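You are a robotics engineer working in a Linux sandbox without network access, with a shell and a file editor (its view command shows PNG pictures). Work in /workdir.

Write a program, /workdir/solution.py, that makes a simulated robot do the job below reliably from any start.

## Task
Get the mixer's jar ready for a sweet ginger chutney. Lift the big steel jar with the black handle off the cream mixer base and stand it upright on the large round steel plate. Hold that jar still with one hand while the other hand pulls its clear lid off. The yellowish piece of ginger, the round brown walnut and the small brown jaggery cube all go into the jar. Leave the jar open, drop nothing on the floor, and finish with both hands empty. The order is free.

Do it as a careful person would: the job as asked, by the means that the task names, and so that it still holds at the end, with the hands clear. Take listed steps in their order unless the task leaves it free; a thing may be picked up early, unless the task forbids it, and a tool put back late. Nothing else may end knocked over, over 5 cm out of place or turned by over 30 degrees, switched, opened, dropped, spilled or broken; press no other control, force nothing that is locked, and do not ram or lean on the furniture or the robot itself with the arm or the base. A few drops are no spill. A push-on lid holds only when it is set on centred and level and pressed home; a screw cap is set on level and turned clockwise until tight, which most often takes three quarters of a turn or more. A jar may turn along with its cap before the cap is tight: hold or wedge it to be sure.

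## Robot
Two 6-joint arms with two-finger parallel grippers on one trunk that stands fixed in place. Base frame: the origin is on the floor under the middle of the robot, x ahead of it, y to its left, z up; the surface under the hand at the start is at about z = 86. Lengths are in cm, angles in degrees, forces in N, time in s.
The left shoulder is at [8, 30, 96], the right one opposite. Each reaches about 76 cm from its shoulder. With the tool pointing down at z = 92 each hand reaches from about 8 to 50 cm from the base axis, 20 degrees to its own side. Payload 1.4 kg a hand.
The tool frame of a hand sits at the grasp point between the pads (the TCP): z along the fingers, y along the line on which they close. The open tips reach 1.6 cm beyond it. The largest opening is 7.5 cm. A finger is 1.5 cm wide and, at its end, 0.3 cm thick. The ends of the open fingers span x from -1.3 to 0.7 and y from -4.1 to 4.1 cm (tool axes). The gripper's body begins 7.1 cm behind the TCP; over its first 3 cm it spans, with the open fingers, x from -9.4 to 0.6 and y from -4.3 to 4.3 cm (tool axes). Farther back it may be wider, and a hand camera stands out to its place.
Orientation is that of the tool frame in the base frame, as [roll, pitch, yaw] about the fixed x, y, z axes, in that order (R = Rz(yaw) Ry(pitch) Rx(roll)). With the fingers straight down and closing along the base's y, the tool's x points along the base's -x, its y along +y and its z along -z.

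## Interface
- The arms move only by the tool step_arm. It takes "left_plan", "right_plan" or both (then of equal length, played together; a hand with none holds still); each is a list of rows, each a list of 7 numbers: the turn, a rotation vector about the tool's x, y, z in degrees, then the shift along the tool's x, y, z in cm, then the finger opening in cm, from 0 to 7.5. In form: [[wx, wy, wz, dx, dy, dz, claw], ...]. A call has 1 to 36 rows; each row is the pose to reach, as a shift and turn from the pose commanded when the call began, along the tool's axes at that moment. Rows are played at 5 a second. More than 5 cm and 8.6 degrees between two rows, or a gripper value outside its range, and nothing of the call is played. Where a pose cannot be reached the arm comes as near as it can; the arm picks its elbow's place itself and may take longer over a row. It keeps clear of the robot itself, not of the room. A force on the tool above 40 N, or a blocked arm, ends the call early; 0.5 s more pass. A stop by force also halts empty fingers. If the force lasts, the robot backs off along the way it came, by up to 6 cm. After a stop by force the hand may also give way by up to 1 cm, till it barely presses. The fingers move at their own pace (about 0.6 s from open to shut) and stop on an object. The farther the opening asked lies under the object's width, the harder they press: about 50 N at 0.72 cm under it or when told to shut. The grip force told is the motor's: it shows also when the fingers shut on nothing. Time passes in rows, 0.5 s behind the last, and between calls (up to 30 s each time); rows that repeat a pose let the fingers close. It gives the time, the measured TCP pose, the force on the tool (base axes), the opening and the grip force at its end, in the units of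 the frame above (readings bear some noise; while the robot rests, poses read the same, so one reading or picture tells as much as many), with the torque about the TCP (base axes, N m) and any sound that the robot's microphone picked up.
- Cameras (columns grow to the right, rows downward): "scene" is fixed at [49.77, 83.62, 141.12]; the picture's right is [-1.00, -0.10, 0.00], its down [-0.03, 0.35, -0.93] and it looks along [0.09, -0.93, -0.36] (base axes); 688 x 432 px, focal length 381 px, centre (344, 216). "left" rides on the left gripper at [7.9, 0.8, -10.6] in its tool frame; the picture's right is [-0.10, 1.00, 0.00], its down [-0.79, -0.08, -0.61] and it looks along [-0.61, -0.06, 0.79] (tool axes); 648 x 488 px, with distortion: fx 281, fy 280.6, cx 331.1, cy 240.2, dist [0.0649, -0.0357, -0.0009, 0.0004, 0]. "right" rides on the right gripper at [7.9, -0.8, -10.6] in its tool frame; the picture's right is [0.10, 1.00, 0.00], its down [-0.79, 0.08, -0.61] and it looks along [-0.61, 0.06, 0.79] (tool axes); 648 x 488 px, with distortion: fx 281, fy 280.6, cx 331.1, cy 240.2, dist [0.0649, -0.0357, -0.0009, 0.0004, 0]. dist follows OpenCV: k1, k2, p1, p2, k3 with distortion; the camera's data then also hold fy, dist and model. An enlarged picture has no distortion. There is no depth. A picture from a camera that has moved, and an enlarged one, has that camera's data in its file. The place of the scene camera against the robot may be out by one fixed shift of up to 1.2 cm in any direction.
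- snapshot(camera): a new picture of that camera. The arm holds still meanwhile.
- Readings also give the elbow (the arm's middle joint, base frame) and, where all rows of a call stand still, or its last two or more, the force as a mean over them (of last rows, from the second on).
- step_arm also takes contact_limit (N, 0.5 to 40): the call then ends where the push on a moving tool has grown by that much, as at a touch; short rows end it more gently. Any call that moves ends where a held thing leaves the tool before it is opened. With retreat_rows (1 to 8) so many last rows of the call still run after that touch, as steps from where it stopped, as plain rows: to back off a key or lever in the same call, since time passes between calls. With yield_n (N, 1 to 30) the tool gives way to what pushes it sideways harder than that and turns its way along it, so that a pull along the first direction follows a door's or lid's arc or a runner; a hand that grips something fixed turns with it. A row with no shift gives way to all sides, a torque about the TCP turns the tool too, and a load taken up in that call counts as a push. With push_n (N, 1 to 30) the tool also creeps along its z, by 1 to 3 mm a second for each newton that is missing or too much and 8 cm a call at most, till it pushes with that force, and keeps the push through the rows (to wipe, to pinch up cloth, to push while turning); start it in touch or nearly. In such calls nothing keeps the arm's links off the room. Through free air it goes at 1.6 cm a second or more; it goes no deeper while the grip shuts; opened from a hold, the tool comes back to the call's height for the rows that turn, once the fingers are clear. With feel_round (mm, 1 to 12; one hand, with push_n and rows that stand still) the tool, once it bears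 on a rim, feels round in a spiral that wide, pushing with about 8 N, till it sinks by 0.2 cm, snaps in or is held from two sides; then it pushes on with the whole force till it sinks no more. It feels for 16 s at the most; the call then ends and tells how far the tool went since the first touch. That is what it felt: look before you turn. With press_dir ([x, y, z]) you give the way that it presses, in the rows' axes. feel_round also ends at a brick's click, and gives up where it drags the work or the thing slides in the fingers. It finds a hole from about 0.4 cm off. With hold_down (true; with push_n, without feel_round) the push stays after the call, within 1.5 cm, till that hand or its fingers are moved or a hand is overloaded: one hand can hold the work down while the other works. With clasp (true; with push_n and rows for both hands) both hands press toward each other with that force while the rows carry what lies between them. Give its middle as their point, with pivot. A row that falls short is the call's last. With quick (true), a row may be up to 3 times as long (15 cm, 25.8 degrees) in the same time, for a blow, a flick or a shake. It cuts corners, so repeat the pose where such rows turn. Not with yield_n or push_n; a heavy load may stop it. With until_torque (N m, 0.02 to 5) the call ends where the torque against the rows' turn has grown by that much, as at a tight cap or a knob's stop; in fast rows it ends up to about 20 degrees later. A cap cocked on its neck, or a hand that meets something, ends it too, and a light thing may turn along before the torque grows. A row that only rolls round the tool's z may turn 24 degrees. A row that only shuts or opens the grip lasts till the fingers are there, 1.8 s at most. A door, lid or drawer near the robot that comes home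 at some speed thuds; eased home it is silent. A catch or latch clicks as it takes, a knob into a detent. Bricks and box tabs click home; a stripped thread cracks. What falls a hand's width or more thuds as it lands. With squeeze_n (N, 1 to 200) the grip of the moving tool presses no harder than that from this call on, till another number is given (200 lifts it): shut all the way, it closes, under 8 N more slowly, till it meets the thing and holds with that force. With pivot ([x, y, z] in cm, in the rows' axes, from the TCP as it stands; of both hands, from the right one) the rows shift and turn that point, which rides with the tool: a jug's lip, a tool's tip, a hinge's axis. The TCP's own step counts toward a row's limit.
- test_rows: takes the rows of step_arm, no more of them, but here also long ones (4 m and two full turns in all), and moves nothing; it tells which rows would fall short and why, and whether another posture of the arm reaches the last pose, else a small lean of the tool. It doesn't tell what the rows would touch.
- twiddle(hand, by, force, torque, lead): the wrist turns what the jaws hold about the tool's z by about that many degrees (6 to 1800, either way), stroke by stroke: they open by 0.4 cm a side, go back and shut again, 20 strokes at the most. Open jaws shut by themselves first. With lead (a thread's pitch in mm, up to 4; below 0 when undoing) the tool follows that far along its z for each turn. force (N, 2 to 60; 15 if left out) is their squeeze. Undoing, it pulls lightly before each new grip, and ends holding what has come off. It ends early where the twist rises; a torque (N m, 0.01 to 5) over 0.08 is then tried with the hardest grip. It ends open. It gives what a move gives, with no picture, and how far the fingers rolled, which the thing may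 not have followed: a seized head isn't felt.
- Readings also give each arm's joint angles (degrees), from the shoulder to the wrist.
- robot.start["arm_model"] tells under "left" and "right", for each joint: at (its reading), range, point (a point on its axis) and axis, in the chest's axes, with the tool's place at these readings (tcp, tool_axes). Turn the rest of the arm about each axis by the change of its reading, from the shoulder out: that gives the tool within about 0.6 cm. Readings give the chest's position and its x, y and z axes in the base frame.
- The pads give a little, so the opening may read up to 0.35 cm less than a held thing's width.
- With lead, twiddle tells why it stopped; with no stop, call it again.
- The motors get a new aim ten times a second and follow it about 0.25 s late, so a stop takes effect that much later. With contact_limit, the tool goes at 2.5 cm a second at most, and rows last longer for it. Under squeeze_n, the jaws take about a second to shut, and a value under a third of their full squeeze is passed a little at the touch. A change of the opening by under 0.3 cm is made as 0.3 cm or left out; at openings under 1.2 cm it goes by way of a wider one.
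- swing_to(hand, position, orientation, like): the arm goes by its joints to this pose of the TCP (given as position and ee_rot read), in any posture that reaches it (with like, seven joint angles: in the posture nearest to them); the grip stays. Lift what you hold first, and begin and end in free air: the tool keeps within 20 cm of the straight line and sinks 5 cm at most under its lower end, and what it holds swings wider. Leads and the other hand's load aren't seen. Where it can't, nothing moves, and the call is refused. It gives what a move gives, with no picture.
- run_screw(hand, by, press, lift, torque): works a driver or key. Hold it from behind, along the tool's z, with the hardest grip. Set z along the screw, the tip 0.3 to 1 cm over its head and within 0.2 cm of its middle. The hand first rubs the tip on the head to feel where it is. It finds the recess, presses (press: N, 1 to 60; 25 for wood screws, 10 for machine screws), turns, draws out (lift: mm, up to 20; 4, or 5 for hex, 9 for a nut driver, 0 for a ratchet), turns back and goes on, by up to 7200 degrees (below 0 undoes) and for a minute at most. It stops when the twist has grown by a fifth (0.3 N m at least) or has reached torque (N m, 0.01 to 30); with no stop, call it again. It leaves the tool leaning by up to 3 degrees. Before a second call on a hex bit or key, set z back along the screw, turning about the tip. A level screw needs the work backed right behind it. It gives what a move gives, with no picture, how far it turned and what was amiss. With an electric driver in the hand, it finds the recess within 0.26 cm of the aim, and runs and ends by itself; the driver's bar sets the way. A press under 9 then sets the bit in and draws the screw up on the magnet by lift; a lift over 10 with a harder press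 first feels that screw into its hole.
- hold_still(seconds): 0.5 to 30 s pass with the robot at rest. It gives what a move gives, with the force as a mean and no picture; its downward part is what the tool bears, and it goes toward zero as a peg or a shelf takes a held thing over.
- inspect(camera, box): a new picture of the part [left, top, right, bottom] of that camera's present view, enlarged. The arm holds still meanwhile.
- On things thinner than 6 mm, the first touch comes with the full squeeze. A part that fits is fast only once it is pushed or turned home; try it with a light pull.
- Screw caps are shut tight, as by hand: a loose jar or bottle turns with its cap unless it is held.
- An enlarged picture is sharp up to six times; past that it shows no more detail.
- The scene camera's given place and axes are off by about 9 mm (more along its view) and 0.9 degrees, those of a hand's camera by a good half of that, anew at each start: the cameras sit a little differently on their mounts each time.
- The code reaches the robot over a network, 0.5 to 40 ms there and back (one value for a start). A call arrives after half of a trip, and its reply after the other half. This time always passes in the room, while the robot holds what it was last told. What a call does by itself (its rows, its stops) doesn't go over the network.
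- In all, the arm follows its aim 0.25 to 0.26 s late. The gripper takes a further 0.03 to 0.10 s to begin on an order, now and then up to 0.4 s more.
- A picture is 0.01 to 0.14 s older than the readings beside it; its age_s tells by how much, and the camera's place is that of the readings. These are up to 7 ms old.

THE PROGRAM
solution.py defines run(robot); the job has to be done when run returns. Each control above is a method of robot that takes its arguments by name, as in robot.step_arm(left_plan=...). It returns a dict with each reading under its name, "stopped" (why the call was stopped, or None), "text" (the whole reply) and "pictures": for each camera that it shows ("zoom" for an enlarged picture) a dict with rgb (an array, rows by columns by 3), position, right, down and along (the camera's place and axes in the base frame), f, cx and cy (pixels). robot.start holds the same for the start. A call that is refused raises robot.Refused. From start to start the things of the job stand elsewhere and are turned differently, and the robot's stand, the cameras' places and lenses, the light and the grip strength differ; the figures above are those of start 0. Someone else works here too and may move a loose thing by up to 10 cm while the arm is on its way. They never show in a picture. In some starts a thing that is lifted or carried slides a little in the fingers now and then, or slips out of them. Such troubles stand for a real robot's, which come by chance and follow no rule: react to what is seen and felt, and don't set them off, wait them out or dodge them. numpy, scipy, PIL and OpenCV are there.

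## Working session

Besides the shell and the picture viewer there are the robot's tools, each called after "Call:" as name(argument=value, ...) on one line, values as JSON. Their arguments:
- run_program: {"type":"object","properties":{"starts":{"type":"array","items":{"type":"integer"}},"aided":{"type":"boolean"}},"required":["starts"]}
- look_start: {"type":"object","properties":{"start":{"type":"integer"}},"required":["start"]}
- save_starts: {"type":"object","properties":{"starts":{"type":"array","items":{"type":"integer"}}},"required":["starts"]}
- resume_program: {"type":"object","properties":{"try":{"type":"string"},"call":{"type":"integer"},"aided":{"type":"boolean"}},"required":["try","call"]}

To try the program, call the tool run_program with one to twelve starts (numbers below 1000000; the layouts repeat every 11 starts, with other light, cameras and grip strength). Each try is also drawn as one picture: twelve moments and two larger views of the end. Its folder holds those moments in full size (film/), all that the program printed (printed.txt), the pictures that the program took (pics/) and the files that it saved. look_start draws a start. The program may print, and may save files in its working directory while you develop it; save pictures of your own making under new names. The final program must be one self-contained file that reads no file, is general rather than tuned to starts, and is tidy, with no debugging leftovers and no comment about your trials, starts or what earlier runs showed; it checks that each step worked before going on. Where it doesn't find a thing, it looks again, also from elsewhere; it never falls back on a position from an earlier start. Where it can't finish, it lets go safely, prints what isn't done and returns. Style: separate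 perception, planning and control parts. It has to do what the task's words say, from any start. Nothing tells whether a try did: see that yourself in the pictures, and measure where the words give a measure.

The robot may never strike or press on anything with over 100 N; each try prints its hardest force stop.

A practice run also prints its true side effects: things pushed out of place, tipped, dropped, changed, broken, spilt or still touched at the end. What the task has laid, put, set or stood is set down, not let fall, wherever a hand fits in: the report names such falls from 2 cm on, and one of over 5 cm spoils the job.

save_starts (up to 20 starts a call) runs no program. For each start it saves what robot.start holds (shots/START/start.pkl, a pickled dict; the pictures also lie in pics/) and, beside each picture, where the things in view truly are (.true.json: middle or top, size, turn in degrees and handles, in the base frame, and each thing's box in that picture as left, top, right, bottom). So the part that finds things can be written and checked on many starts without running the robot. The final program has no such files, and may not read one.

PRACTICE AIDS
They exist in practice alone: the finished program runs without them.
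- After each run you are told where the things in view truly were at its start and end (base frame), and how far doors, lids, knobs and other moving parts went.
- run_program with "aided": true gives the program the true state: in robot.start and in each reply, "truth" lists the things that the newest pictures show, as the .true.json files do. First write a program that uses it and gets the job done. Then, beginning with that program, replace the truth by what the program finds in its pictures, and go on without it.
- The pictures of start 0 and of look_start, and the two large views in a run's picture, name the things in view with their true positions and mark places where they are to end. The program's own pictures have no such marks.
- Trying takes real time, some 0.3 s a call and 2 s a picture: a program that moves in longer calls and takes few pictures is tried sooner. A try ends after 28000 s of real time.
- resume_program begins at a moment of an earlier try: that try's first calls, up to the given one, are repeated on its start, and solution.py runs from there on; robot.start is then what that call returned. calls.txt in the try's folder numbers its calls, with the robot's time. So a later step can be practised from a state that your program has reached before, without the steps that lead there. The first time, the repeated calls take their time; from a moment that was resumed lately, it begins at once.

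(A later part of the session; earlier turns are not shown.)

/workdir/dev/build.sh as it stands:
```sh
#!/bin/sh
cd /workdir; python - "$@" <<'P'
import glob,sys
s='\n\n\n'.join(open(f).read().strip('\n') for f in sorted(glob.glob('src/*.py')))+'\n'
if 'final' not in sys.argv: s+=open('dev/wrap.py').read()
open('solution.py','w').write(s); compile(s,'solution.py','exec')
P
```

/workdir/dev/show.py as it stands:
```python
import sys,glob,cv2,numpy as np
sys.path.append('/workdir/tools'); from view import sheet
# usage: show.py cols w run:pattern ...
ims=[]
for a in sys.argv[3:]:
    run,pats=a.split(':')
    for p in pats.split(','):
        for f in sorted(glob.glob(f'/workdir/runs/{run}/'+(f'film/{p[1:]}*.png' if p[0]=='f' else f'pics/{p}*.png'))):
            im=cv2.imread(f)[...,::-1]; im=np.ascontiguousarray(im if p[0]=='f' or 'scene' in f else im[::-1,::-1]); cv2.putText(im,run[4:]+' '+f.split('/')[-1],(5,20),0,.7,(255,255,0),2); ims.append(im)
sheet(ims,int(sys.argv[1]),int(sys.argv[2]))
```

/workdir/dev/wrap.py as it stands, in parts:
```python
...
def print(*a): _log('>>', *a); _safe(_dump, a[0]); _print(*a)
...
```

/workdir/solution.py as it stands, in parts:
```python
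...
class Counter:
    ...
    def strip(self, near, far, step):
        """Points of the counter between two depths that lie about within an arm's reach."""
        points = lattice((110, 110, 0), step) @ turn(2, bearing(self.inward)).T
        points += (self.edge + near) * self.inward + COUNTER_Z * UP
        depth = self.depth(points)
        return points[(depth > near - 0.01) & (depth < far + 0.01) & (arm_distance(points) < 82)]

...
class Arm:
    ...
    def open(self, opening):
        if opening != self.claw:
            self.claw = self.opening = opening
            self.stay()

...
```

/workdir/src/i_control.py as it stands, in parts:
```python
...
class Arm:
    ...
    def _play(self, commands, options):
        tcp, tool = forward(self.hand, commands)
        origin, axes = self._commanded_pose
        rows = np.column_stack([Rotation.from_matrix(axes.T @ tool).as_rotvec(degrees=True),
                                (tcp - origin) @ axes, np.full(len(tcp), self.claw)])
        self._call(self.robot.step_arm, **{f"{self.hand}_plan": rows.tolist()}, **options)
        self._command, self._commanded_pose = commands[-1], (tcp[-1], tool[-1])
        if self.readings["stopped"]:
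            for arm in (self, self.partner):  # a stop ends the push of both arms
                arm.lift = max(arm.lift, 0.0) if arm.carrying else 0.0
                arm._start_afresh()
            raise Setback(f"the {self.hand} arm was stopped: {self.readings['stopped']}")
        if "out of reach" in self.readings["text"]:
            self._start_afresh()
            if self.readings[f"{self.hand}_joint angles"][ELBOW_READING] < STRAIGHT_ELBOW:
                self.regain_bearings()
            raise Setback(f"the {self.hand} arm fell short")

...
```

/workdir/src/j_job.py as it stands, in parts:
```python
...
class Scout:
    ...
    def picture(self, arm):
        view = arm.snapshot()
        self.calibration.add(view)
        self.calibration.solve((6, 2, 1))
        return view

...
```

View /workdir/v/a.png

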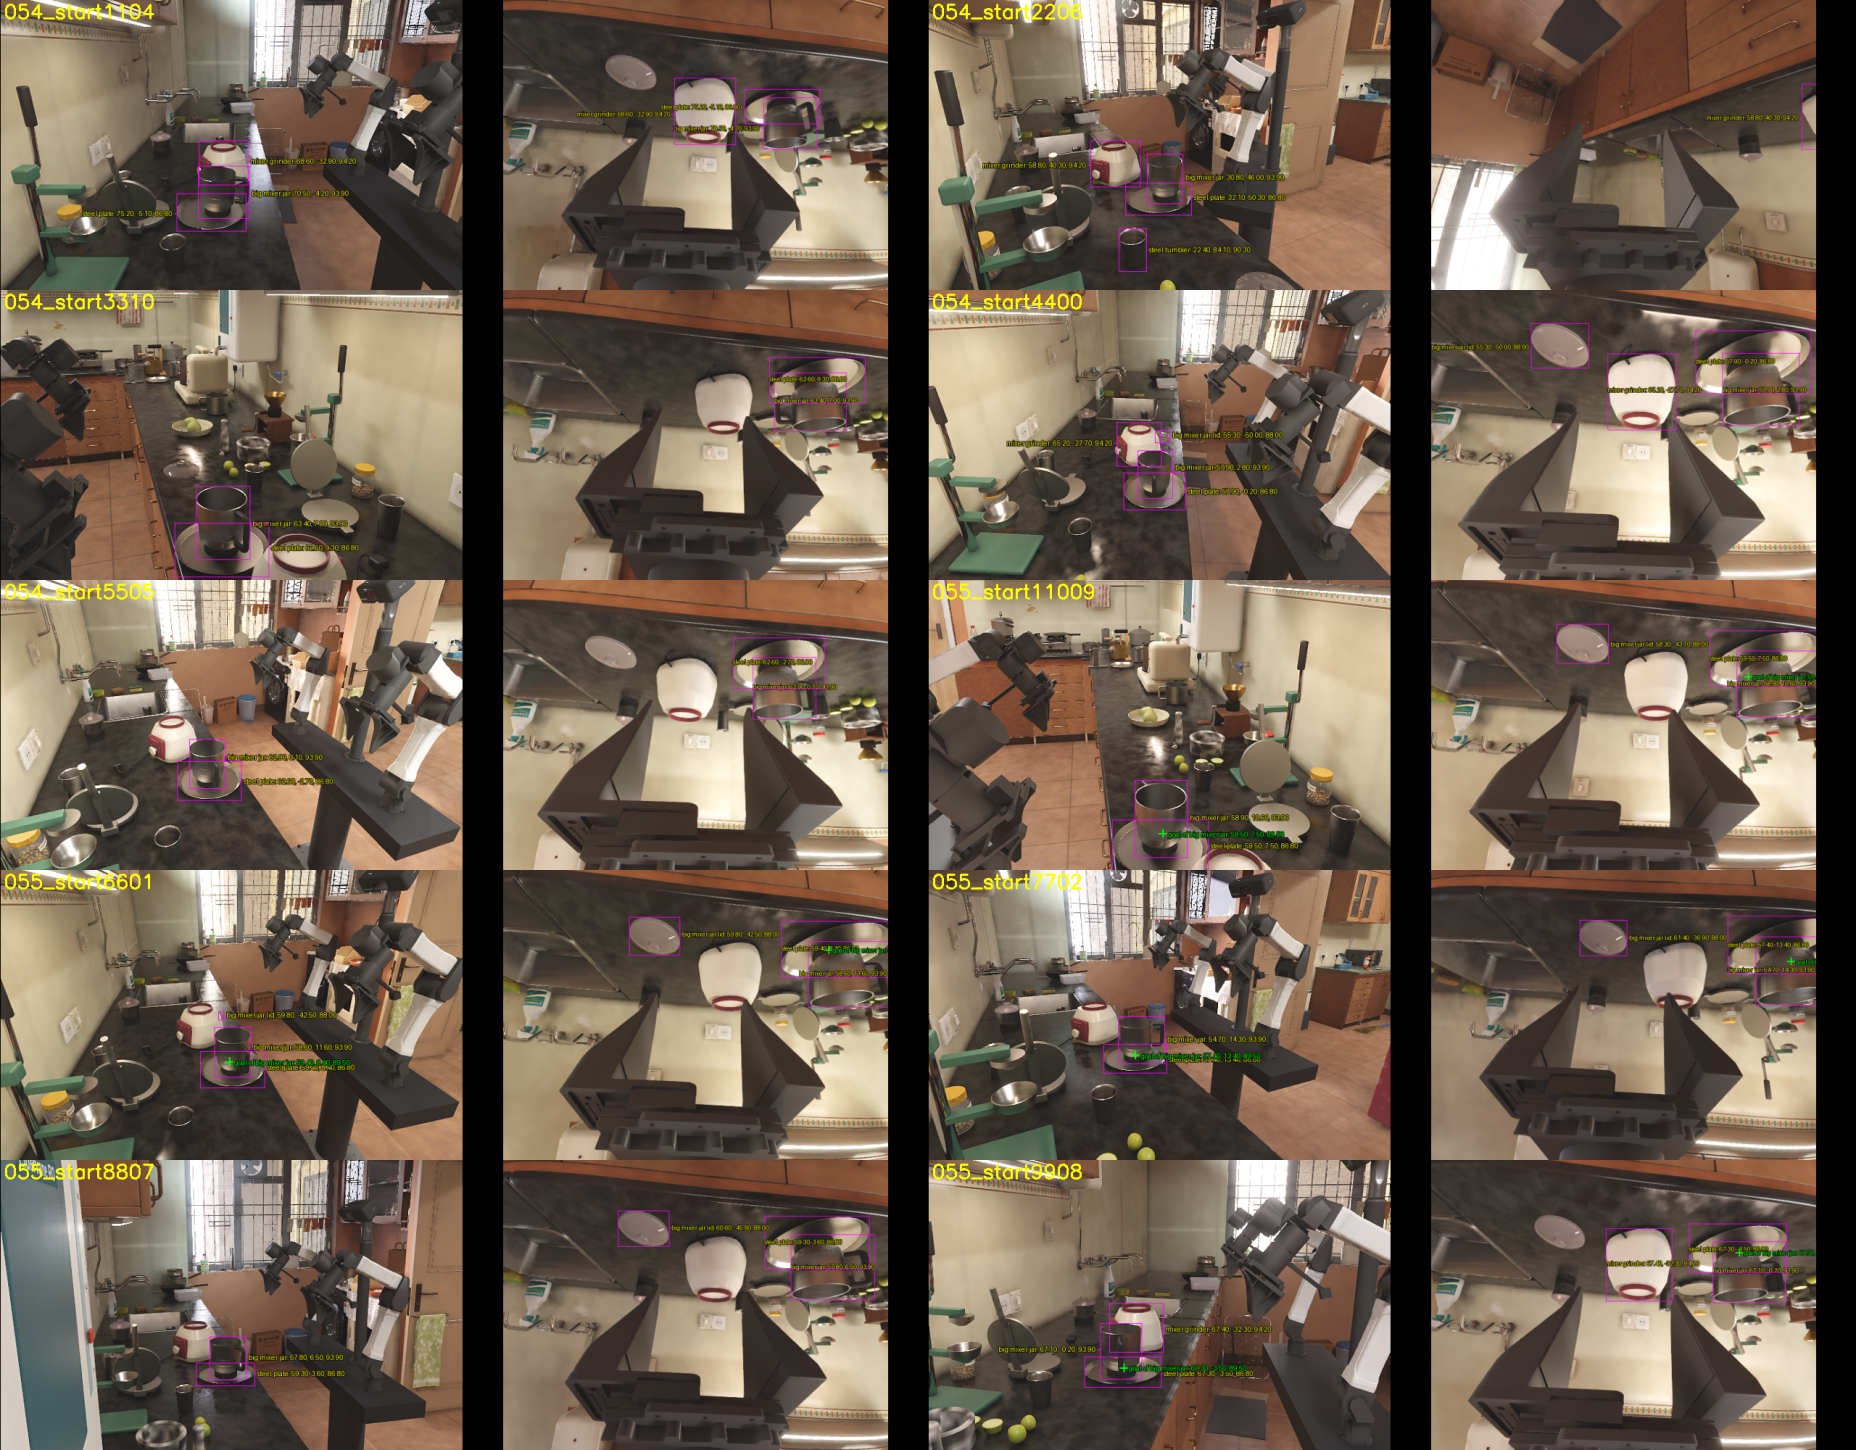

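View /workdir/runs/055_start11009/film.png

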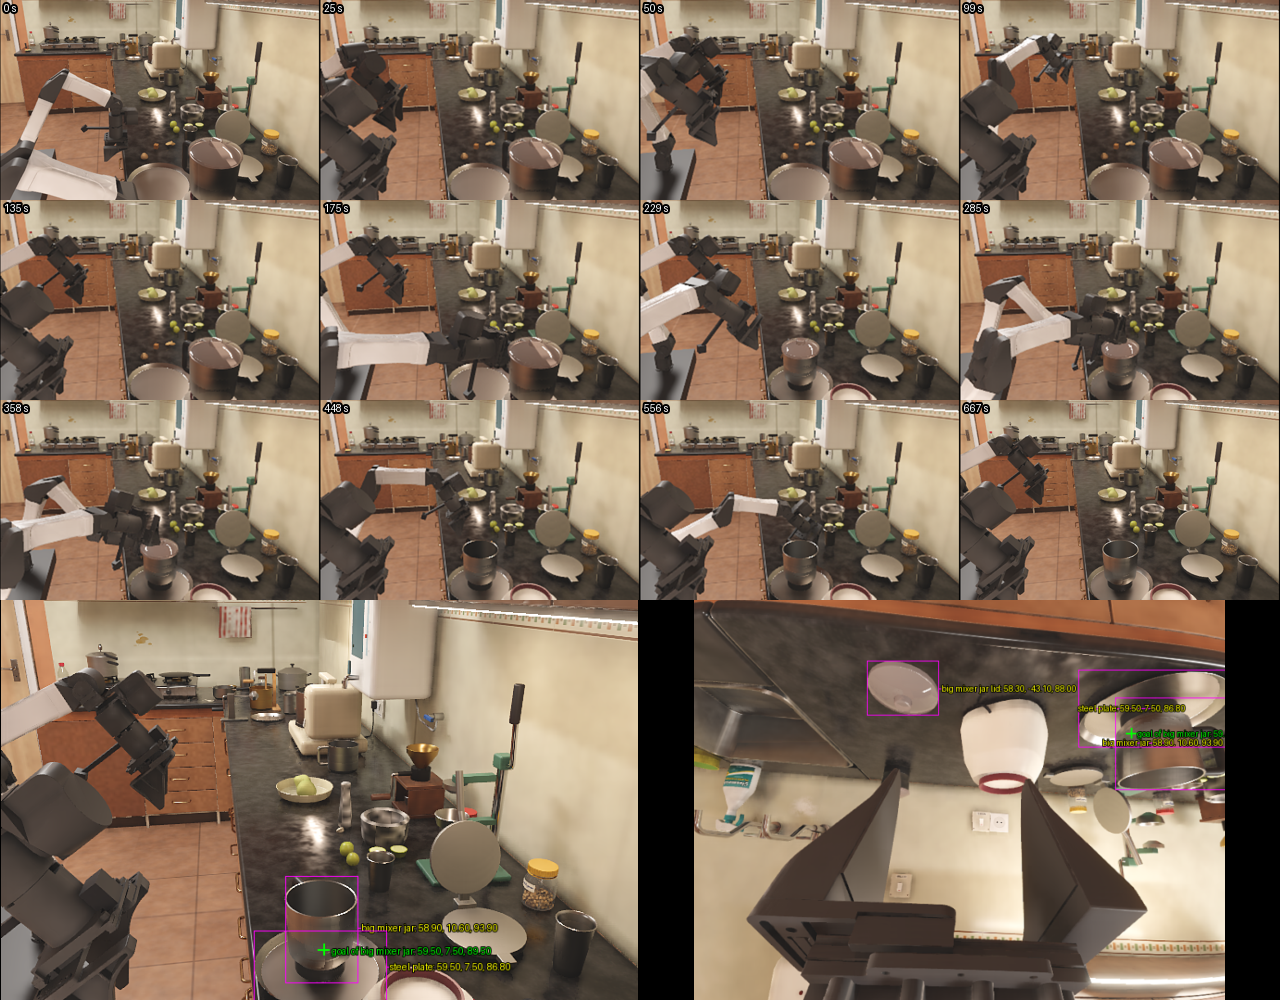

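```bash
cd /workdir; sed -n 96,175p runs/055_start11009/calls.txt | sed 's/step_arm/./; s/snapshot/S/; s/ s / /' | tr '\n' ';'; echo; ls runs/055_start11009/pics | grep png | sed -n 34,66p | tr '\n' ' '; echo; grep -n "def open_jar" -A75 src/j_job.py | cut -d- -f2- | head -100
```

```text
96 219.9 S;97 223.1 .;98 225.0 .;99 228.7 .;100 228.7 S;101 231.6 .;102 231.6 S;103 235.2 .;104 241.2 .;105 241.2 S;106 244.1 .;107 245.9 .;108 248.8 .;109 250.8 .;110 255.0 .;111 255.1 S;112 257.2 .;113 259.9 .;114 261.5 .;115 263.2 .;116 264.8 .;117 266.7 .;118 268.2 .;119 269.8 .;120 271.3 .;121 272.9 .;122 274.4 .;123 276.0 .;124 277.5 .;125 279.1 .;126 280.6 .;127 282.2 .;128 283.7 .;129 285.2 .;130 286.8 .;131 288.3 .;132 290.1 .;133 291.6 .;134 293.4 .;135 295.0 .;136 296.5 .;137 298.1 .;138 300.0 .;139 303.4 .;140 307.6 .;141 308.3 swing_to;142 310.1 .;143 313.0 .;144 316.6 .;145 317.4 swing_to;146 319.3 .;147 322.2 .;148 322.2 S;149 325.0 .;150 325.0 S;151 328.0 .;152 329.7 .;153 333.4 .;154 333.4 S;155 336.0 .;156 336.1 S;157 339.6 .;158 345.9 .;159 345.9 S;160 348.9 .;161 351.8 .;162 353.6 .;163 357.8 .;164 357.9 S;165 359.8 .;166 362.8 .;167 364.3 .;168 366.3 .;169 368.2 .;170 370.0 .;171 371.7 .;172 373.9 .;173 375.4 .;174 377.4 .;175 378.9 .;
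085_left.png 089_right.png 093_right.png 104_left.png 117_left.png 119_left.png 124_right.png 126_right.png 130_left.png 137_right.png 178_left.png 180_left.png 184_right.png 186_right.png 190_left.png 196_right.png 230_left.png 232_left.png 236_right.png 238_right.png 242_left.png 244_left.png 254_right.png 261_left.png 263_left.png 273_right.png 281_left.png 283_left.png 296_right.png 306_left.png 308_left.png 310_left.png 312_left.png 
401:    def open_jar(self):
        scout, scene = self.scout, self.scene
        scout.find_jar()
        if self.pulls and not scout.find_lid():
            scene.lid, self.lid_away = None, True
            scout.search(self.to_add)
        elif not scene.jar.lidded:
            self.lift_loose_lid()
        elif scene.jar_on_plate():
            self.pull_lid()

    def pull_lid(self):
        scout, scene = self.scout, self.scene
        self.turn_jar_for(plan_opening)
        holder = self.arms[plan_opening(scene).holder]
        puller = holder.partner
        self.take_handle(holder, carrying=False)
        deeper = KNOB_DEPTHS[self.pulls % len(KNOB_DEPTHS)]
        self.take_knob(puller, lambda: self.knob_grip([puller], deeper), scout.picture)
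        self.better_knob_grip(puller)
        lid = lid_load(scene.lid_foot, puller.pose)
        self.pulls += 1
        self.pull_apart(holder, puller)
        puller.load, scene.jar.lidded = lid, False
        self.put_down(puller)
        scout.rest(puller)
        holder.let_go()
        scout.rest(holder)
        scout.find_jar()

    def lift_loose_lid(self):
        arm = self.arms[self.knob_grip(self.arms.values()).hand]
        self.take_knob(arm, lambda: self.knob_grip([arm]), self.scout.sight_lid)
        self.better_knob_grip(arm)
        arm.load = lid_load(self.scene.lid, arm.pose)
        arm.stay(lift=LID_WEIGHT)
        arm.slide(HOVER * UP)
        self.put_down(arm)
        self.scout.rest(arm)

    def knob_grip(self, arms, deeper=0.0):
        grips = (plan_knob_grip(self.scene, arm.hand, arm.partner.balls, deeper) for arm in arms)
        return required(cheapest(grips), "grip the knob")

    def put_down(self, arm):
        """Set what the hand holds on a free spot of the counter; the jar goes on the plate."""
        load = arm.load
        if load.name == "jar":
            self.carry_jar(arm, load)
            return
        if load.name == "lid":
            load = load.pivoted(max(load.pitch, LEAST_COUNTER_PITCH))
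        move = required(plan_rest(self.scene, arm.hand, load, arm.partner.balls),
                        f"put the {load.name} down")
        self.scout.go(arm, move.approach[0])
        arm.settle(0.4)
        arm.close_in(move, tolerance=6)
        arm.check_grip(load.name, PIECE_WIDTHS)
        if load.name == "lid":
            tcp, tool = move.pose
            self.scene.lid, self.lid_away = at_height(tcp + tool @ load.foot, COUNTER_Z), True
            arm.loosen(2.0)
        arm.let_go()

    def sight_piece(self, arm, name):
        if not self.scout.sight_piece(name, self.scout.picture(arm)):
            raise Setback(f"the {name} isn't where it was")

    def rake(self, name):
        """Draw an ingredient that lies too far away for a grip towards the robot."""
        stroke = required(cheapest(plan_rake(self.scene, arm.hand, name, arm.partner.balls)
                                   for arm in self.arms.values()), f"reach the {name}")
        arm = self.arms[stroke.grip.hand]
        arm.open(0.0)
        self.scout.go(arm, stroke.grip.approach[0])
        arm.settle()
```

```bash
cd /workdir; grep -n "def take_knob" -A72 src/j_job.py | cut -d- -f2- | head -90; grep -n "^KNOB_\|^MOST_\|^PULL\|^LID_W\|^HOLD" src/j_job.py; cd dev; python show.py 4 460 055_start11009:130,137,178,180,184,186,190,196
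```

```text
307:    def take_knob(self, arm, planner, sight):
        self.approach(arm, planner, sight, KNOB_OPENING)
        self.scout.marks.pop("jar", None)
        arm.stay(lift=-LIGHT_TOUCH)
        arm.grip("knob", KNOB_WIDTHS)

    def better_knob_grip(self, arm):
        """Grip anew a little back, or else ahead, if the fingers have only the knob's edge."""
        first_gap, ahead = arm.gap, toward(bearing(arm.pose[1][:, 2]))
        for shift in (-0.5, 0.7):
            if arm.gap > min(FULL_KNOB_WIDTH, first_gap):
                break
            arm.open(KNOB_OPENING)
            arm.slide(shift * ahead + UP)
            arm.slide(-UP)
            arm.grip("knob", KNOB_WIDTHS)
        arm.relax()

    def turn_jar_for(self, planner):
        """Turn the standing jar by its knob until the planner finds a way."""
        for _ in range(8):
            if planner(self.scene):
                return
            self.twist_jar(required(wanted_swing(self.scene, planner), "get at the handle"))
            self.scout.find_jar()
        raise Setback("the handle can't be turned within reach")

    def twist_jar(self, swing):
        def stroke(arms):
            return required(cheapest(plan_twist(self.scene, arm.hand, swing, arm.partner.balls)
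                                     for arm in arms), "turn the jar")

        arm = self.arms[stroke(self.arms.values()).grip.hand]
        self.take_knob(arm, lambda: stroke([arm]).grip, self.scout.confirm_jar)
        twist = stroke([arm])
        arm.follow(twist.path, STEADY)
        self.scene.jar.yaw += twist.amount
        arm.let_go()
        self.scout.rest(arm)

    def move_jar(self):
        scout, scene = self.scout, self.scene
        scout.find_jar()
        self.turn_jar_for(lambda scene: cheapest(plan_carrying_grips(scene)))
        scout.check_plate(HANDS)
        transfer = required(plan_transfer(scene, plan_carrying_grips(scene)), "carry the jar")
        arm = self.arms[transfer.hand]
        self.take_handle(arm, carrying=True)
        self.carry_jar(arm, jar_load(scene.jar, arm.pose))
        scout.rest(arm)

    def carry_jar(self, arm, load):
        """Stand the gripped jar on the plate, from wherever it is."""
        scene = self.scene
        arm.lift_point = load.foot + 7 * UP @ arm.pose[1]
        for _ in range(3):
            grip = Move(arm.hand, arm.aim[None], 0)
            scene.jar = carried_jar(scene.jar, load, grip.pose)
            transfer = required(plan_transfer(scene, [grip]), "carry the jar")
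            arm.load = load
            arm.stay(lift=JAR_WEIGHT + LID_WEIGHT * scene.jar.lidded)
            arm.follow(transfer.rise, GENTLE)
            arm.settle(0.6)
            arm.check_grip("handle", HANDLE_WIDTHS)
            scene.jar = replace(transfer.goal, foot=transfer.goal.foot + HOVER * UP)
            arm.follow(transfer.carry, STEADY)
            if self.scout.check_plate([OTHER[arm.hand]]):
                break
        arm.check_grip("handle", HANDLE_WIDTHS)
        arm.settle(0.4)
        arm.slide(-HOVER * UP)
        scene.jar = transfer.goal
        arm.loosen(0.0)
262:KNOB_DEPTHS = (0.0, 0.7, -0.5)  # after a pull that slid off, the knob is gripped at another depth
```

View /workdir/v/a.png

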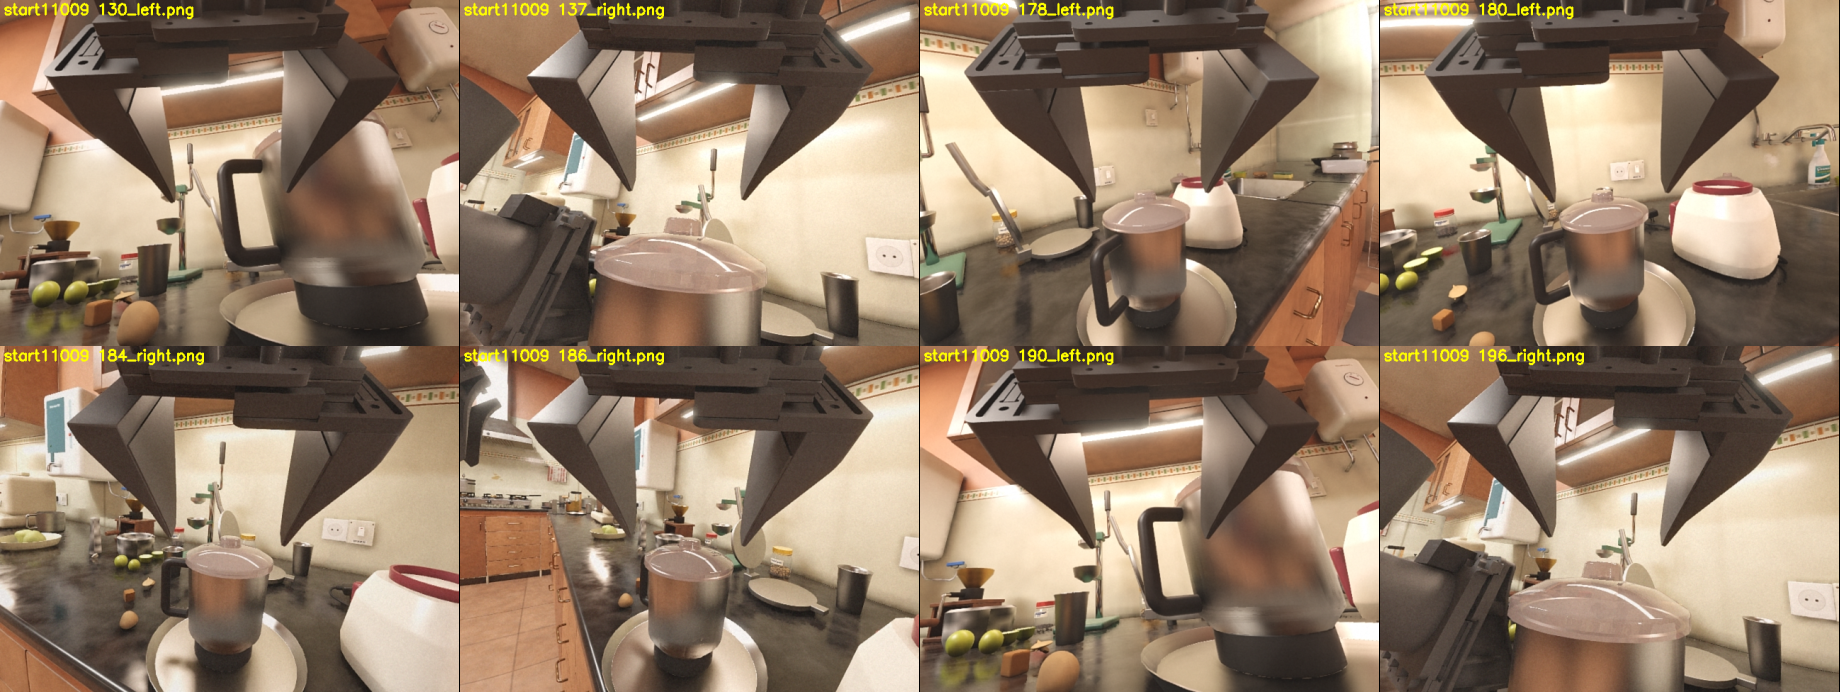

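```bash
cd /workdir; grep -n "def pull_apart" -A24 src/j_job.py | cut -d- -f2-; sed -n 256,268p src/j_job.py; dev/build.sh; cat dev/tr.sh
```

```text
382:    def pull_apart(self, holder, puller):
        """Pull harder step by step, while the holding hand bears down, until the lid comes free."""
        knob = puller.pose[0]
        holder.lift_point, puller.lift_point = (knob - holder.pose[0]) @ holder.pose[1], np.zeros(3)
        apart = knob[2] - holder.pose[0][2]
        try:
            for force in np.arange(3, HARDEST_PULL, 1.5):
                holder.stay(lift=min(0, JAR_WEIGHT - force))
                puller.stay(lift=force)
                puller.check_grip("knob", KNOB_WIDTHS)
                if puller.pose[0][2] - holder.pose[0][2] > apart + 6:
                    return
            raise Setback("the lid doesn't come off")
        finally:
            puller.lift = 0.0
            puller.relax()
            puller.stay(lift=LID_WEIGHT)
            holder.stay(lift=0.0)

    def open_jar(self):
        scout, scene = self.scout, self.scene
        scout.find_jar()
        if self.pulls and not scout.find_lid():
            scene.lid, self.lid_away = None, True
            scout.search(self.to_add)
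# The job: its steps
# ======================================================================================

JAR_WEIGHT, LID_WEIGHT = 4.2, 0.5
HANDLE_WIDTHS, KNOB_WIDTHS, PIECE_WIDTHS = (1.0, 2.3), (2.4, 4.0), (0.6, 6.2)
FULL_KNOB_WIDTH = 3.15
KNOB_DEPTHS = (0.0, 0.7, -0.5)  # after a pull that slid off, the knob is gripped at another depth
LIGHT_TOUCH = 0.6
LEAST_COUNTER_PITCH = 37  # any flatter, the camera meets the counter before the fingers do
HARDEST_PULL = 34
TRIES = 6
TROUBLES = (Setback, ValueError, IndexError, cv2.error)  # the last three from unusable pictures

#!/bin/bash
# tr.sh RUN START [from to] : short trace
awk -v a=${3:-0} -v b=${4:-9999} '$1>=a && $1<=b' /workdir/runs/$1_start$2/trace.txt | grep -v "${X:- loc \| gap }" | cut -c1-${C:-170}
```

Call:
run_program(starts=[11009], aided=true)

```text
start 11009: the program ran to its end; ended at 578 s after 257 calls; force stops 0; side effects: none; picture: runs/056_start11009/film.png
truly, at the start (base frame, cm): big mixer jar middle [66.6, -18.4, 108.5], turned 119.0 degrees; steel plate middle [59.5, 7.5, 86.8], turned 2.0 degrees; ginger middle [70.3, 35.3, 87.1], turned -151.0 degrees; walnut middle [56.4, 26.0, 87.5], turned -87.0 degrees; jaggery cube middle [63.2, 34.1, 87.1], turned 62.0 degrees; mixer grinder middle [68.0, -20.5, 94.2], turned 119.0 degrees; spice top drawer middle [63.1, -34.0, 66.4], slid to 0.0 (shut 0.0, open 40.0); plate top drawer middle [63.6, 22.0, 63.1], slid to 0.0 (shut 0.0, open 40.0); mixer grinder cord middle [76.5, -20.9, 86.9]; steel tumbler middle [80.0, 35.2, 90.3], turned 179.0 degrees; lime middle [76.8, 47.7, 87.8], turned -58.0 degrees; big mixer jar lid middle [67.8, -20.6, 118.0], turned 119.0 degrees; lime middle [76.4, 53.3, 88.0], turned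 -46.0 degrees
truly, at the end (base frame, cm): big mixer jar middle [58.9, 10.6, 93.9], turned 105.0 degrees; steel plate middle [59.5, 7.5, 86.8], turned 2.0 degrees; big mixer jar lid middle [56.3, -51.2, 88.0], turned 48.0 degrees
truly, parts that move: spice top drawer slides from 0 (shut) to 400 (open) mm: 0 at the start, 0 to 0 on the way, 0 at the end; plate top drawer slides from 0 (shut) to 400 (open) mm: 0 at the start, 0 to 0 on the way, 0 at the end; mixer speed knob turns from -60 (shut) to 60 (open) degrees: -60 at the start, -60 to -60 on the way, -60 at the end; puri press lid turns from 0 (shut) to 105 (open) degrees: 105 at the start, 105 to 105 on the way, 105 at the end; lime press plunger slides from 0 (shut) to 78 (open) mm: -0 at the start, -0 to -0 on the way, -0 at the end
Setback in trying to put the ginger into the jar: the ginger isn't where it was.
Done: the jar stands open on the plate, with all three ingredients in it.
```

```bash
cd /workdir; dev/build.sh final; md5sum solution.py
```

```text
69bb84d7dfbc685379dbe34d627cf9d8  solution.py
```

```bash
cd /workdir/dev; C=200 ./tr.sh 056 11009 110 142; grep -n "ginger isn't" -B12 -A14 ../runs/056_start11009/trace.txt | cut -c1-190
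```

```text
112   in r [ 58.8   8.8 104.9] hd 36 p 25 err [-0.2  0.1  0.3] trim 0.0 c 0.0
130   !! ['heard: pop']
132 PUT_DOWN [] cpu 58 mem [392, 311]
134   in r [ 56.6 -50.3  89.9] hd -22 p 37 err [ 0.6 -0.3  1.4] trim 0.0 c 2.5
135   let_go r [ 56.7 -50.5  90.3] err [ 0.2 -0.2  0.4]
139   let_go l [56.2 19.4 93.9] err [-0. -0. -0.]
57-174   piece True [61.9 35.3 87.1] 66 f2 true [63.2, 34.1, 87.1] 62.0
58-176   piece True [62.  35.3 87.1] 66 f7 true [63.2, 34.1, 87.1] 62.0
59-179   in l [61.9 35.3 87.7] hd -25 p 52 err [ 0.1 -0.   0.8] trim 1.0 c 0.2
60-181     gap jaggery cube 2.44 z 87.8 lift -0.6
61-183     gap jaggery cube 2.44 z 95.3 lift 0.0
62-187     loc open n1 [58.8  9.3 86.4] m 0.58
63-188   in l [60.7  8.3 97.4] hd -22 p 50 err [-0.2 -0.1  0.5] trim 1.0 c 11.9
64-188     gap jaggery cube 2.44 z 97.9 lift 0.0
65-188   let_go l [60.5  8.2 97.9] err [-0.2 -0.1  0.5]
66-190 ADD ['ginger'] cpu 69 mem [392, 312]
67-193   piece True [68.7 36.4 87.2] -144 f9 true [70.3, 35.3, 87.1] -151.0
68-195   piece False [68.7 36.4 87.2] -144 f9 true [70.3, 35.3, 87.1] -151.0
69:195 >> Setback in trying to put the ginger into the jar: the ginger isn't where it was.
70-195 CLEAR_HANDS [] cpu 71 mem [392, 312]
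71-195   let_go l [65.4 33.8 94.8] err [-0.  -0.1  0.2]
72-196   let_go r [ 30.2 -30.2 116.2] err [-0.1 -0.  -0. ]
73-197 ADD ['ginger'] cpu 71 mem [392, 312]
74-199   piece True [68.7 36.4 87.2] -144 f10 true [70.3, 35.3, 87.1] -151.0
75-201   piece True [68.7 36.  87.2] -144 f17 true [70.3, 35.3, 87.1] -151.0
76-204   in l [68.6 35.9 87.7] hd 35 p 46 err [ 0.  -0.1  0.5] trim 0.2 c 0.7
77-206     gap ginger 3.08 z 87.6 lift -0.6
78-208     gap ginger 3.08 z 94.0 lift 0.0
79-212     loc open n1 [58.9  9.4 86.3] m 0.58
80-214   in l [59.8  8.7 98.4] hd -22 p 50 err [-0.1  0.   1. ] trim 0.8 c 13.5
81-214     gap ginger 3.08 z 99.4 lift 0.0
82-214   let_go l [59.7  8.7 99.4] err [-0.1  0.   1. ]
83-216 CHECK [] cpu 74 mem [392, 313]
```

Call:
run_program(starts=[12109])

```text
start 12109: the program ran to its end; ended at 574 s after 257 calls; force stops 0; side effects: none; picture: runs/057_start12109/film.png
truly, at the start (base frame, cm): big mixer jar middle [66.6, -18.4, 108.5], turned 119.0 degrees; steel plate middle [59.5, 7.5, 86.8], turned 2.0 degrees; ginger middle [70.3, 35.3, 87.1], turned -151.0 degrees; walnut middle [56.4, 26.0, 87.5], turned -87.0 degrees; jaggery cube middle [63.2, 34.1, 87.1], turned 62.0 degrees; mixer grinder middle [68.0, -20.5, 94.2], turned 119.0 degrees; spice top drawer middle [63.1, -34.0, 66.4], slid to 0.0 (shut 0.0, open 40.0); plate top drawer middle [63.6, 22.0, 63.1], slid to 0.0 (shut 0.0, open 40.0); mixer grinder cord middle [76.5, -20.9, 86.9]; steel tumbler middle [80.0, 35.2, 90.3], turned 179.0 degrees; mixer speed knob middle [78.0, -15.0, 91.9], turned to -60.0 degrees (shut -60.0, open 60.0); lime middle [76.8, 47.7, 87.8], turned -58.0 degrees; big mixer jar lid middle [67.8, -20.6, 118.0], turned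 119.0 degrees; lime middle [76.4, 53.3, 88.0], turned -46.0 degrees
truly, at the end (base frame, cm): big mixer jar middle [58.8, 10.8, 93.9], turned 105.0 degrees; steel plate middle [59.5, 7.5, 86.8], turned 2.0 degrees; big mixer jar lid middle [58.6, -43.1, 88.0], turned 56.0 degrees
truly, parts that move: spice top drawer slides from 0 (shut) to 400 (open) mm: 0 at the start, 0 to 0 on the way, 0 at the end; plate top drawer slides from 0 (shut) to 400 (open) mm: 0 at the start, 0 to 0 on the way, 0 at the end; mixer speed knob turns from -60 (shut) to 60 (open) degrees: -60 at the start, -60 to -60 on the way, -60 at the end; puri press lid turns from 0 (shut) to 105 (open) degrees: 105 at the start, 105 to 105 on the way, 105 at the end; lime press plunger slides from 0 (shut) to 78 (open) mm: -0 at the start, -0 to -0 on the way, -0 at the end
Done: the jar stands open on the plate, with all three ingredients in it.
```

```bash
cd /workdir; python - <<'P'
import re,glob
J={1104:(70.5,-4.2,160),2206:(30.8,46,-77),3310:(63.4,7,-70),4400:(57.9,2.8,88),5505:(62.9,.1,95),6601:(58.6,11.6,105),7702:(54.7,14.3,171),8807:(57.8,6.5,123),9908:(67.1,-.2,100),11009:(58.9,10.6,107),12109:(58.8,10.8,105)}
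T={}
for s,v in J.items():
    d=sorted(glob.glob(f'runs/05[457]_start{s}'))[0]; l=open(d+'/calls.txt').read().strip().split('\n')[-1].split(); T[float(l[1])]=v; print(d,l[:2])
t=open('dev/probe_tail.py').read()
t=re.sub(r'JARS = \{.*?\}',f'JARS = {T}',t,flags=re.S)
open('solution.py','w').write(open('src/a_head.py').read()+open('src/b_kinematics.py').read()+t)
P
```

```text
runs/054_start1104 ['260', '590.0']
runs/054_start2206 ['309', '768.3']
runs/054_start3310 ['317', '722.8']
runs/054_start4400 ['283', '653.1']
runs/054_start5505 ['266', '594.7']
runs/055_start6601 ['255', '569.6']
runs/055_start7702 ['250', '571.2']
runs/055_start8807 ['257', '565.2']
runs/055_start9908 ['255', '578.4']
runs/055_start11009 ['303', '667.4']
runs/057_start12109 ['257', '573.6']
```

Call:
resume_program(try="054_start1104", call=260)

```text
start 1104: the program ran to its end; ended at 592 s after 2 calls; force stops 0; side effects: none; picture: runs/058_start1104/film.png
truly, at the start (base frame, cm): big mixer jar middle [67.4, -30.6, 108.5], turned 113.0 degrees; steel plate middle [75.2, -5.1, 86.8], turned 79.0 degrees; ginger middle [76.1, 17.8, 87.1], turned 85.0 degrees; walnut middle [59.0, 3.2, 87.5], turned 92.0 degrees; jaggery cube middle [66.3, 23.1, 87.1], turned -154.0 degrees; mixer grinder middle [68.6, -32.9, 94.2], turned 113.0 degrees; spice top drawer middle [62.4, -45.8, 66.4], slid to 0.0 (shut 0.0, open 40.0); mixer grinder cord middle [77.1, -34.2, 86.9]; mixer speed knob middle [79.1, -28.4, 91.9], turned to -60.0 degrees (shut -60.0, open 60.0); big mixer jar lid middle [68.4, -33.0, 118.0], turned 113.0 degrees; plate top drawer middle [68.4, 9.8, 63.1], slid to 0.0 (shut 0.0, open 40.0)
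truly, at the end (base frame, cm): big mixer jar middle [70.5, -4.2, 93.9], turned 160.0 degrees; steel plate middle [75.2, -5.1, 86.8], turned 79.0 degrees; ginger middle [73.7, -7.9, 90.4], turned -15.0 degrees; walnut middle [69.9, -3.3, 90.6], turned 39.0 degrees; jaggery cube middle [76.4, -6.4, 90.2], turned 59.0 degrees; mixer speed knob middle [79.1, -28.4, 91.9], turned to -60.0 degrees (shut -60.0, open 60.0); mixer grinder middle [68.6, -32.9, 94.2], turned 113.0 degrees; mixer grinder cord middle [77.1, -34.2, 86.9]; puri press middle [98.6, -4.5, 87.8], turned -97.0 degrees; puri press lid middle [100.1, 8.1, 100.7], turned to 105.0 degrees (shut 0.0, open 105.0); mixer grinder plug middle [93.9, -29.8, 88.1], turned 177.0 degrees; steel tumbler middle [86.1, 21.3, 90.3], turned 173.0 degrees; tall steel tumbler middle [108.5, -17.7, 91.5], turned 173.0 degrees
truly, parts that move: spice top drawer slides from 0 (shut) to 400 (open) mm: 0 at the start, 0 to 0 on the way, 0 at the end; mixer speed knob turns from -60 (shut) to 60 (open) degrees: -60 at the start, -60 to -60 on the way, -60 at the end; plate top drawer slides from 0 (shut) to 400 (open) mm: 0 at the start, 0 to 0 on the way, 0 at the end; cutlery top drawer slides from 0 (shut) to 400 (open) mm: 0 at the start, 0 to 0 on the way, 0 at the end; puri press lid turns from 0 (shut) to 105 (open) degrees: 105 at the start, 105 to 105 on the way, 105 at the end; lime press plunger slides from 0 (shut) to 78 (open) mm: -0 at the start, -0 to -0 on the way, -0 at the end; spice third drawer slides from 0 (shut) to 400 (open) mm: 0 at the start, 0 to 0 on the way, 0 at the end
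jar axis [72.8 -5.  91. ] camera [ 63.82  -5.2  114.78]
```

Call:
resume_program(try="054_start2206", call=309)

```text
start 2206: the program ran to its end; ended at 770 s after 2 calls; force stops 0; side effects: none; picture: runs/059_start2206/film.png
truly, at the start (base frame, cm): big mixer jar middle [56.2, 40.5, 108.5], turned 171.0 degrees; steel plate middle [32.1, 50.3, 86.8], turned -129.0 degrees; ginger middle [9.3, 78.4, 87.1], turned 172.0 degrees; walnut middle [14.2, 53.0, 87.5], turned 172.0 degrees; jaggery cube middle [23.7, 65.2, 87.1], turned 114.0 degrees; mixer grinder middle [58.8, 40.3, 94.2], turned 171.0 degrees; mixer grinder cord middle [64.4, 46.8, 86.9]; mixer speed knob middle [60.6, 51.5, 91.9], turned to -60.0 degrees (shut -60.0, open 60.0); spice top drawer middle [66.4, 28.2, 66.4], slid to 0.0 (shut 0.0, open 40.0); big mixer jar lid middle [58.7, 40.1, 118.0], turned 171.0 degrees; mixer grinder plug middle [69.7, 63.4, 88.1], turned -126.0 degrees; plate top drawer middle [22.6, 63.0, 63.1], slid to 0.0 (shut 0.0, open 40.0)
truly, at the end (base frame, cm): big mixer jar middle [30.8, 46.0, 93.9], turned -77.0 degrees; steel plate middle [32.1, 50.3, 86.8], turned -129.0 degrees; ginger middle [30.2, 48.3, 90.3], turned 118.0 degrees; walnut middle [27.6, 46.4, 90.6], turned 104.0 degrees; jaggery cube middle [33.8, 49.5, 90.2], turned 94.0 degrees; steel tumbler middle [22.4, 84.1, 90.3], turned -129.0 degrees; mixer speed knob middle [60.6, 51.5, 91.9], turned to -60.0 degrees (shut -60.0, open 60.0); puri press lid middle [41.1, 88.8, 100.7], turned to 105.0 degrees (shut 0.0, open 105.0); mixer grinder middle [58.8, 40.3, 94.2], turned 171.0 degrees; puri press middle [50.8, 80.8, 87.8], turned -39.0 degrees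; mixer grinder cord middle [64.4, 46.8, 86.9]; lime middle [10.5, 89.3, 87.8], turned -6.0 degrees
truly, parts that move: mixer speed knob turns from -60 (shut) to 60 (open) degrees: -60 at the start, -60 to -60 on the way, -60 at the end; spice top drawer slides from 0 (shut) to 400 (open) mm: 0 at the start, 0 to 0 on the way, 0 at the end; plate top drawer slides from 0 (shut) to 400 (open) mm: 0 at the start, 0 to 0 on the way, 0 at the end; puri press lid turns from 0 (shut) to 105 (open) degrees: 105 at the start, 105 to 105 on the way, 105 at the end; lime press plunger slides from 0 (shut) to 78 (open) mm: -0 at the start, -0 to -0 on the way, -0 at the end; lime press lever turns from 0 (shut) to 85 (open) degrees: -0 at the start, -0 to -0 on the way, -0 at the end
jar axis [30.3 48.3 91. ] camera [ 29.75  47.48 117.6 ]
```

Call:
resume_program(try="054_start3310", call=317)

```text
start 3310: the program ran to its end; ended at 725 s after 2 calls; force stops 0; side effects: none; picture: runs/060_start3310/film.png
truly, at the start (base frame, cm): big mixer jar middle [75.0, -18.0, 108.5], turned -9.0 degrees; steel plate middle [62.6, 9.3, 86.8], turned -179.0 degrees; ginger middle [60.9, 30.5, 87.1], turned -8.0 degrees; walnut middle [57.7, 37.2, 87.5], turned -62.0 degrees; jaggery cube middle [68.1, 28.4, 87.1], turned -86.0 degrees; mixer grinder middle [72.4, -17.3, 94.2], turned 121.0 degrees; spice top drawer middle [68.2, -31.0, 66.4], slid to 0.0 (shut 0.0, open 40.0); plate top drawer middle [66.1, 24.9, 63.1], slid to 0.0 (shut 0.0, open 40.0); mixer grinder cord middle [81.0, -17.4, 86.9]; steel tumbler middle [81.9, 38.8, 90.3], turned -179.0 degrees; lime middle [78.1, 51.2, 87.8], turned -56.0 degrees
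truly, at the end (base frame, cm): big mixer jar middle [63.4, 7.0, 93.9], turned -70.0 degrees; steel plate middle [62.6, 9.3, 86.8], turned -179.0 degrees; ginger middle [63.5, 8.4, 90.3], turned -21.0 degrees; walnut middle [63.8, 12.4, 90.5], turned 95.0 degrees; jaggery cube middle [66.2, 6.5, 91.8], turned -121.0 degrees; mixer grinder middle [72.4, -17.3, 94.2], turned 121.0 degrees; mixer speed knob middle [82.1, -11.4, 91.9], turned to -60.0 degrees (shut -60.0, open 60.0); mixer grinder cord middle [81.0, -17.4, 86.9]; mixer grinder plug middle [97.0, -10.6, 88.1], turned -175.0 degrees; puri press middle [98.0, 15.1, 87.8], turned -89.0 degrees; puri press lid middle [97.7, 27.7, 100.7], turned to 105.0 degrees (shut 0.0, open 105.0)
truly, parts that move: spice top drawer slides from 0 (shut) to 400 (open) mm: 0 at the start, 0 to 0 on the way, 0 at the end; plate top drawer slides from 0 (shut) to 400 (open) mm: 0 at the start, 0 to 0 on the way, 0 at the end; mixer speed knob turns from -60 (shut) to 60 (open) degrees: -60 at the start, -60 to -60 on the way, -60 at the end; puri press lid turns from 0 (shut) to 105 (open) degrees: 105 at the start, 105 to 105 on the way, 105 at the end; cutlery top drawer slides from 0 (shut) to 400 (open) mm: 0 at the start, 0 to 0 on the way, 0 at the end; lime press plunger slides from 0 (shut) to 78 (open) mm: -0 at the start, -0 to -0 on the way, -0 at the end
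jar axis [62.6  9.3 91. ] camera [ 61.32  10.1  118.62]
```

Call:
resume_program(try="054_start4400", call=283)

```text
start 4400: the program ran to its end; ended at 655 s after 2 calls; force stops 0; side effects: none; picture: runs/061_start4400/film.png
truly, at the start (base frame, cm): big mixer jar middle [63.9, -25.5, 108.5], turned 116.0 degrees; steel plate middle [57.9, -0.2, 86.8], turned 176.0 degrees; ginger middle [77.3, 14.8, 87.1], turned -114.0 degrees; walnut middle [54.1, 31.6, 87.5], turned 63.0 degrees; jaggery cube middle [67.8, 14.4, 87.1], turned -87.0 degrees; mixer grinder middle [65.2, -27.7, 94.2], turned 116.0 degrees; spice top drawer middle [59.7, -40.9, 66.4], slid to 0.0 (shut 0.0, open 40.0); mixer grinder cord middle [73.7, -28.5, 86.9]; mixer speed knob middle [75.4, -22.7, 91.9], turned to -60.0 degrees (shut -60.0, open 60.0); plate top drawer middle [62.8, 15.0, 63.1], slid to 0.0 (shut 0.0, open 40.0); big mixer jar lid middle [65.0, -27.8, 118.0], turned 116.0 degrees; lime middle [77.3, 40.1, 87.8], turned -61.0 degrees; steel tumbler middle [79.9, 27.3, 90.3], turned 176.0 degrees; lime middle [77.2, 45.6, 88.0], turned -49.0 degrees; spice third drawer middle [59.7, -40.9, 49.8], slid to 0.0 (shut 0.0, open 40.0)
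truly, at the end (base frame, cm): big mixer jar middle [58.2, 2.3, 93.9], turned 86.0 degrees; steel plate middle [57.9, -0.2, 86.8], turned 176.0 degrees; ginger middle [58.8, 3.3, 90.3], turned 170.0 degrees; walnut middle [61.7, -0.4, 90.5], turned -43.0 degrees; jaggery cube middle [58.8, -3.2, 90.3], turned -113.0 degrees; steel tumbler middle [79.9, 27.3, 90.3], turned 176.0 degrees; puri press lid middle [94.6, 14.8, 100.7], turned to 105.0 degrees (shut 0.0, open 105.0); mixer speed knob middle [75.4, -22.7, 91.9], turned to -60.0 degrees (shut -60.0, open 60.0); puri press middle [93.7, 2.2, 87.8], turned -94.0 degrees; mixer grinder middle [65.2, -27.7, 94.2], turned 116.0 degrees; mixer grinder cord middle [73.7, -28.5, 86.9]; lime middle [77.3, 40.1, 87.8], turned -61.0 degrees; big mixer jar lid middle [55.3, -50.0, 88.0], turned 36.0 degrees; mixer grinder plug middle [90.4, -23.3, 88.1], turned 180.0 degrees; plate top drawer middle [62.8, 15.0, 63.1], slid to 0.0 (shut 0.0, open 40.0); lime press plunger middle [101.2, 29.9, 110.8], slid to -0.0 (shut 0.0, open 7.8)
truly, parts that move: spice top drawer slides from 0 (shut) to 400 (open) mm: 0 at the start, 0 to 0 on the way, 0 at the end; mixer speed knob turns from -60 (shut) to 60 (open) degrees: -60 at the start, -60 to -60 on the way, -60 at the end; plate top drawer slides from 0 (shut) to 400 (open) mm: 0 at the start, 0 to 0 on the way, 0 at the end; spice third drawer slides from 0 (shut) to 400 (open) mm: 0 at the start, 0 to 0 on the way, 0 at the end; puri press lid turns from 0 (shut) to 105 (open) degrees: 105 at the start, 105 to 105 on the way, 105 at the end; cutlery top drawer slides from 0 (shut) to 400 (open) mm: 0 at the start, 0 to 0 on the way, 0 at the end; lime press plunger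 slides from 0 (shut) to 78 (open) mm: -0 at the start, -0 to -0 on the way, -0 at the end
jar axis [57.8  0.4 91. ] camera [ 56.28   0.94 118.4 ]
```

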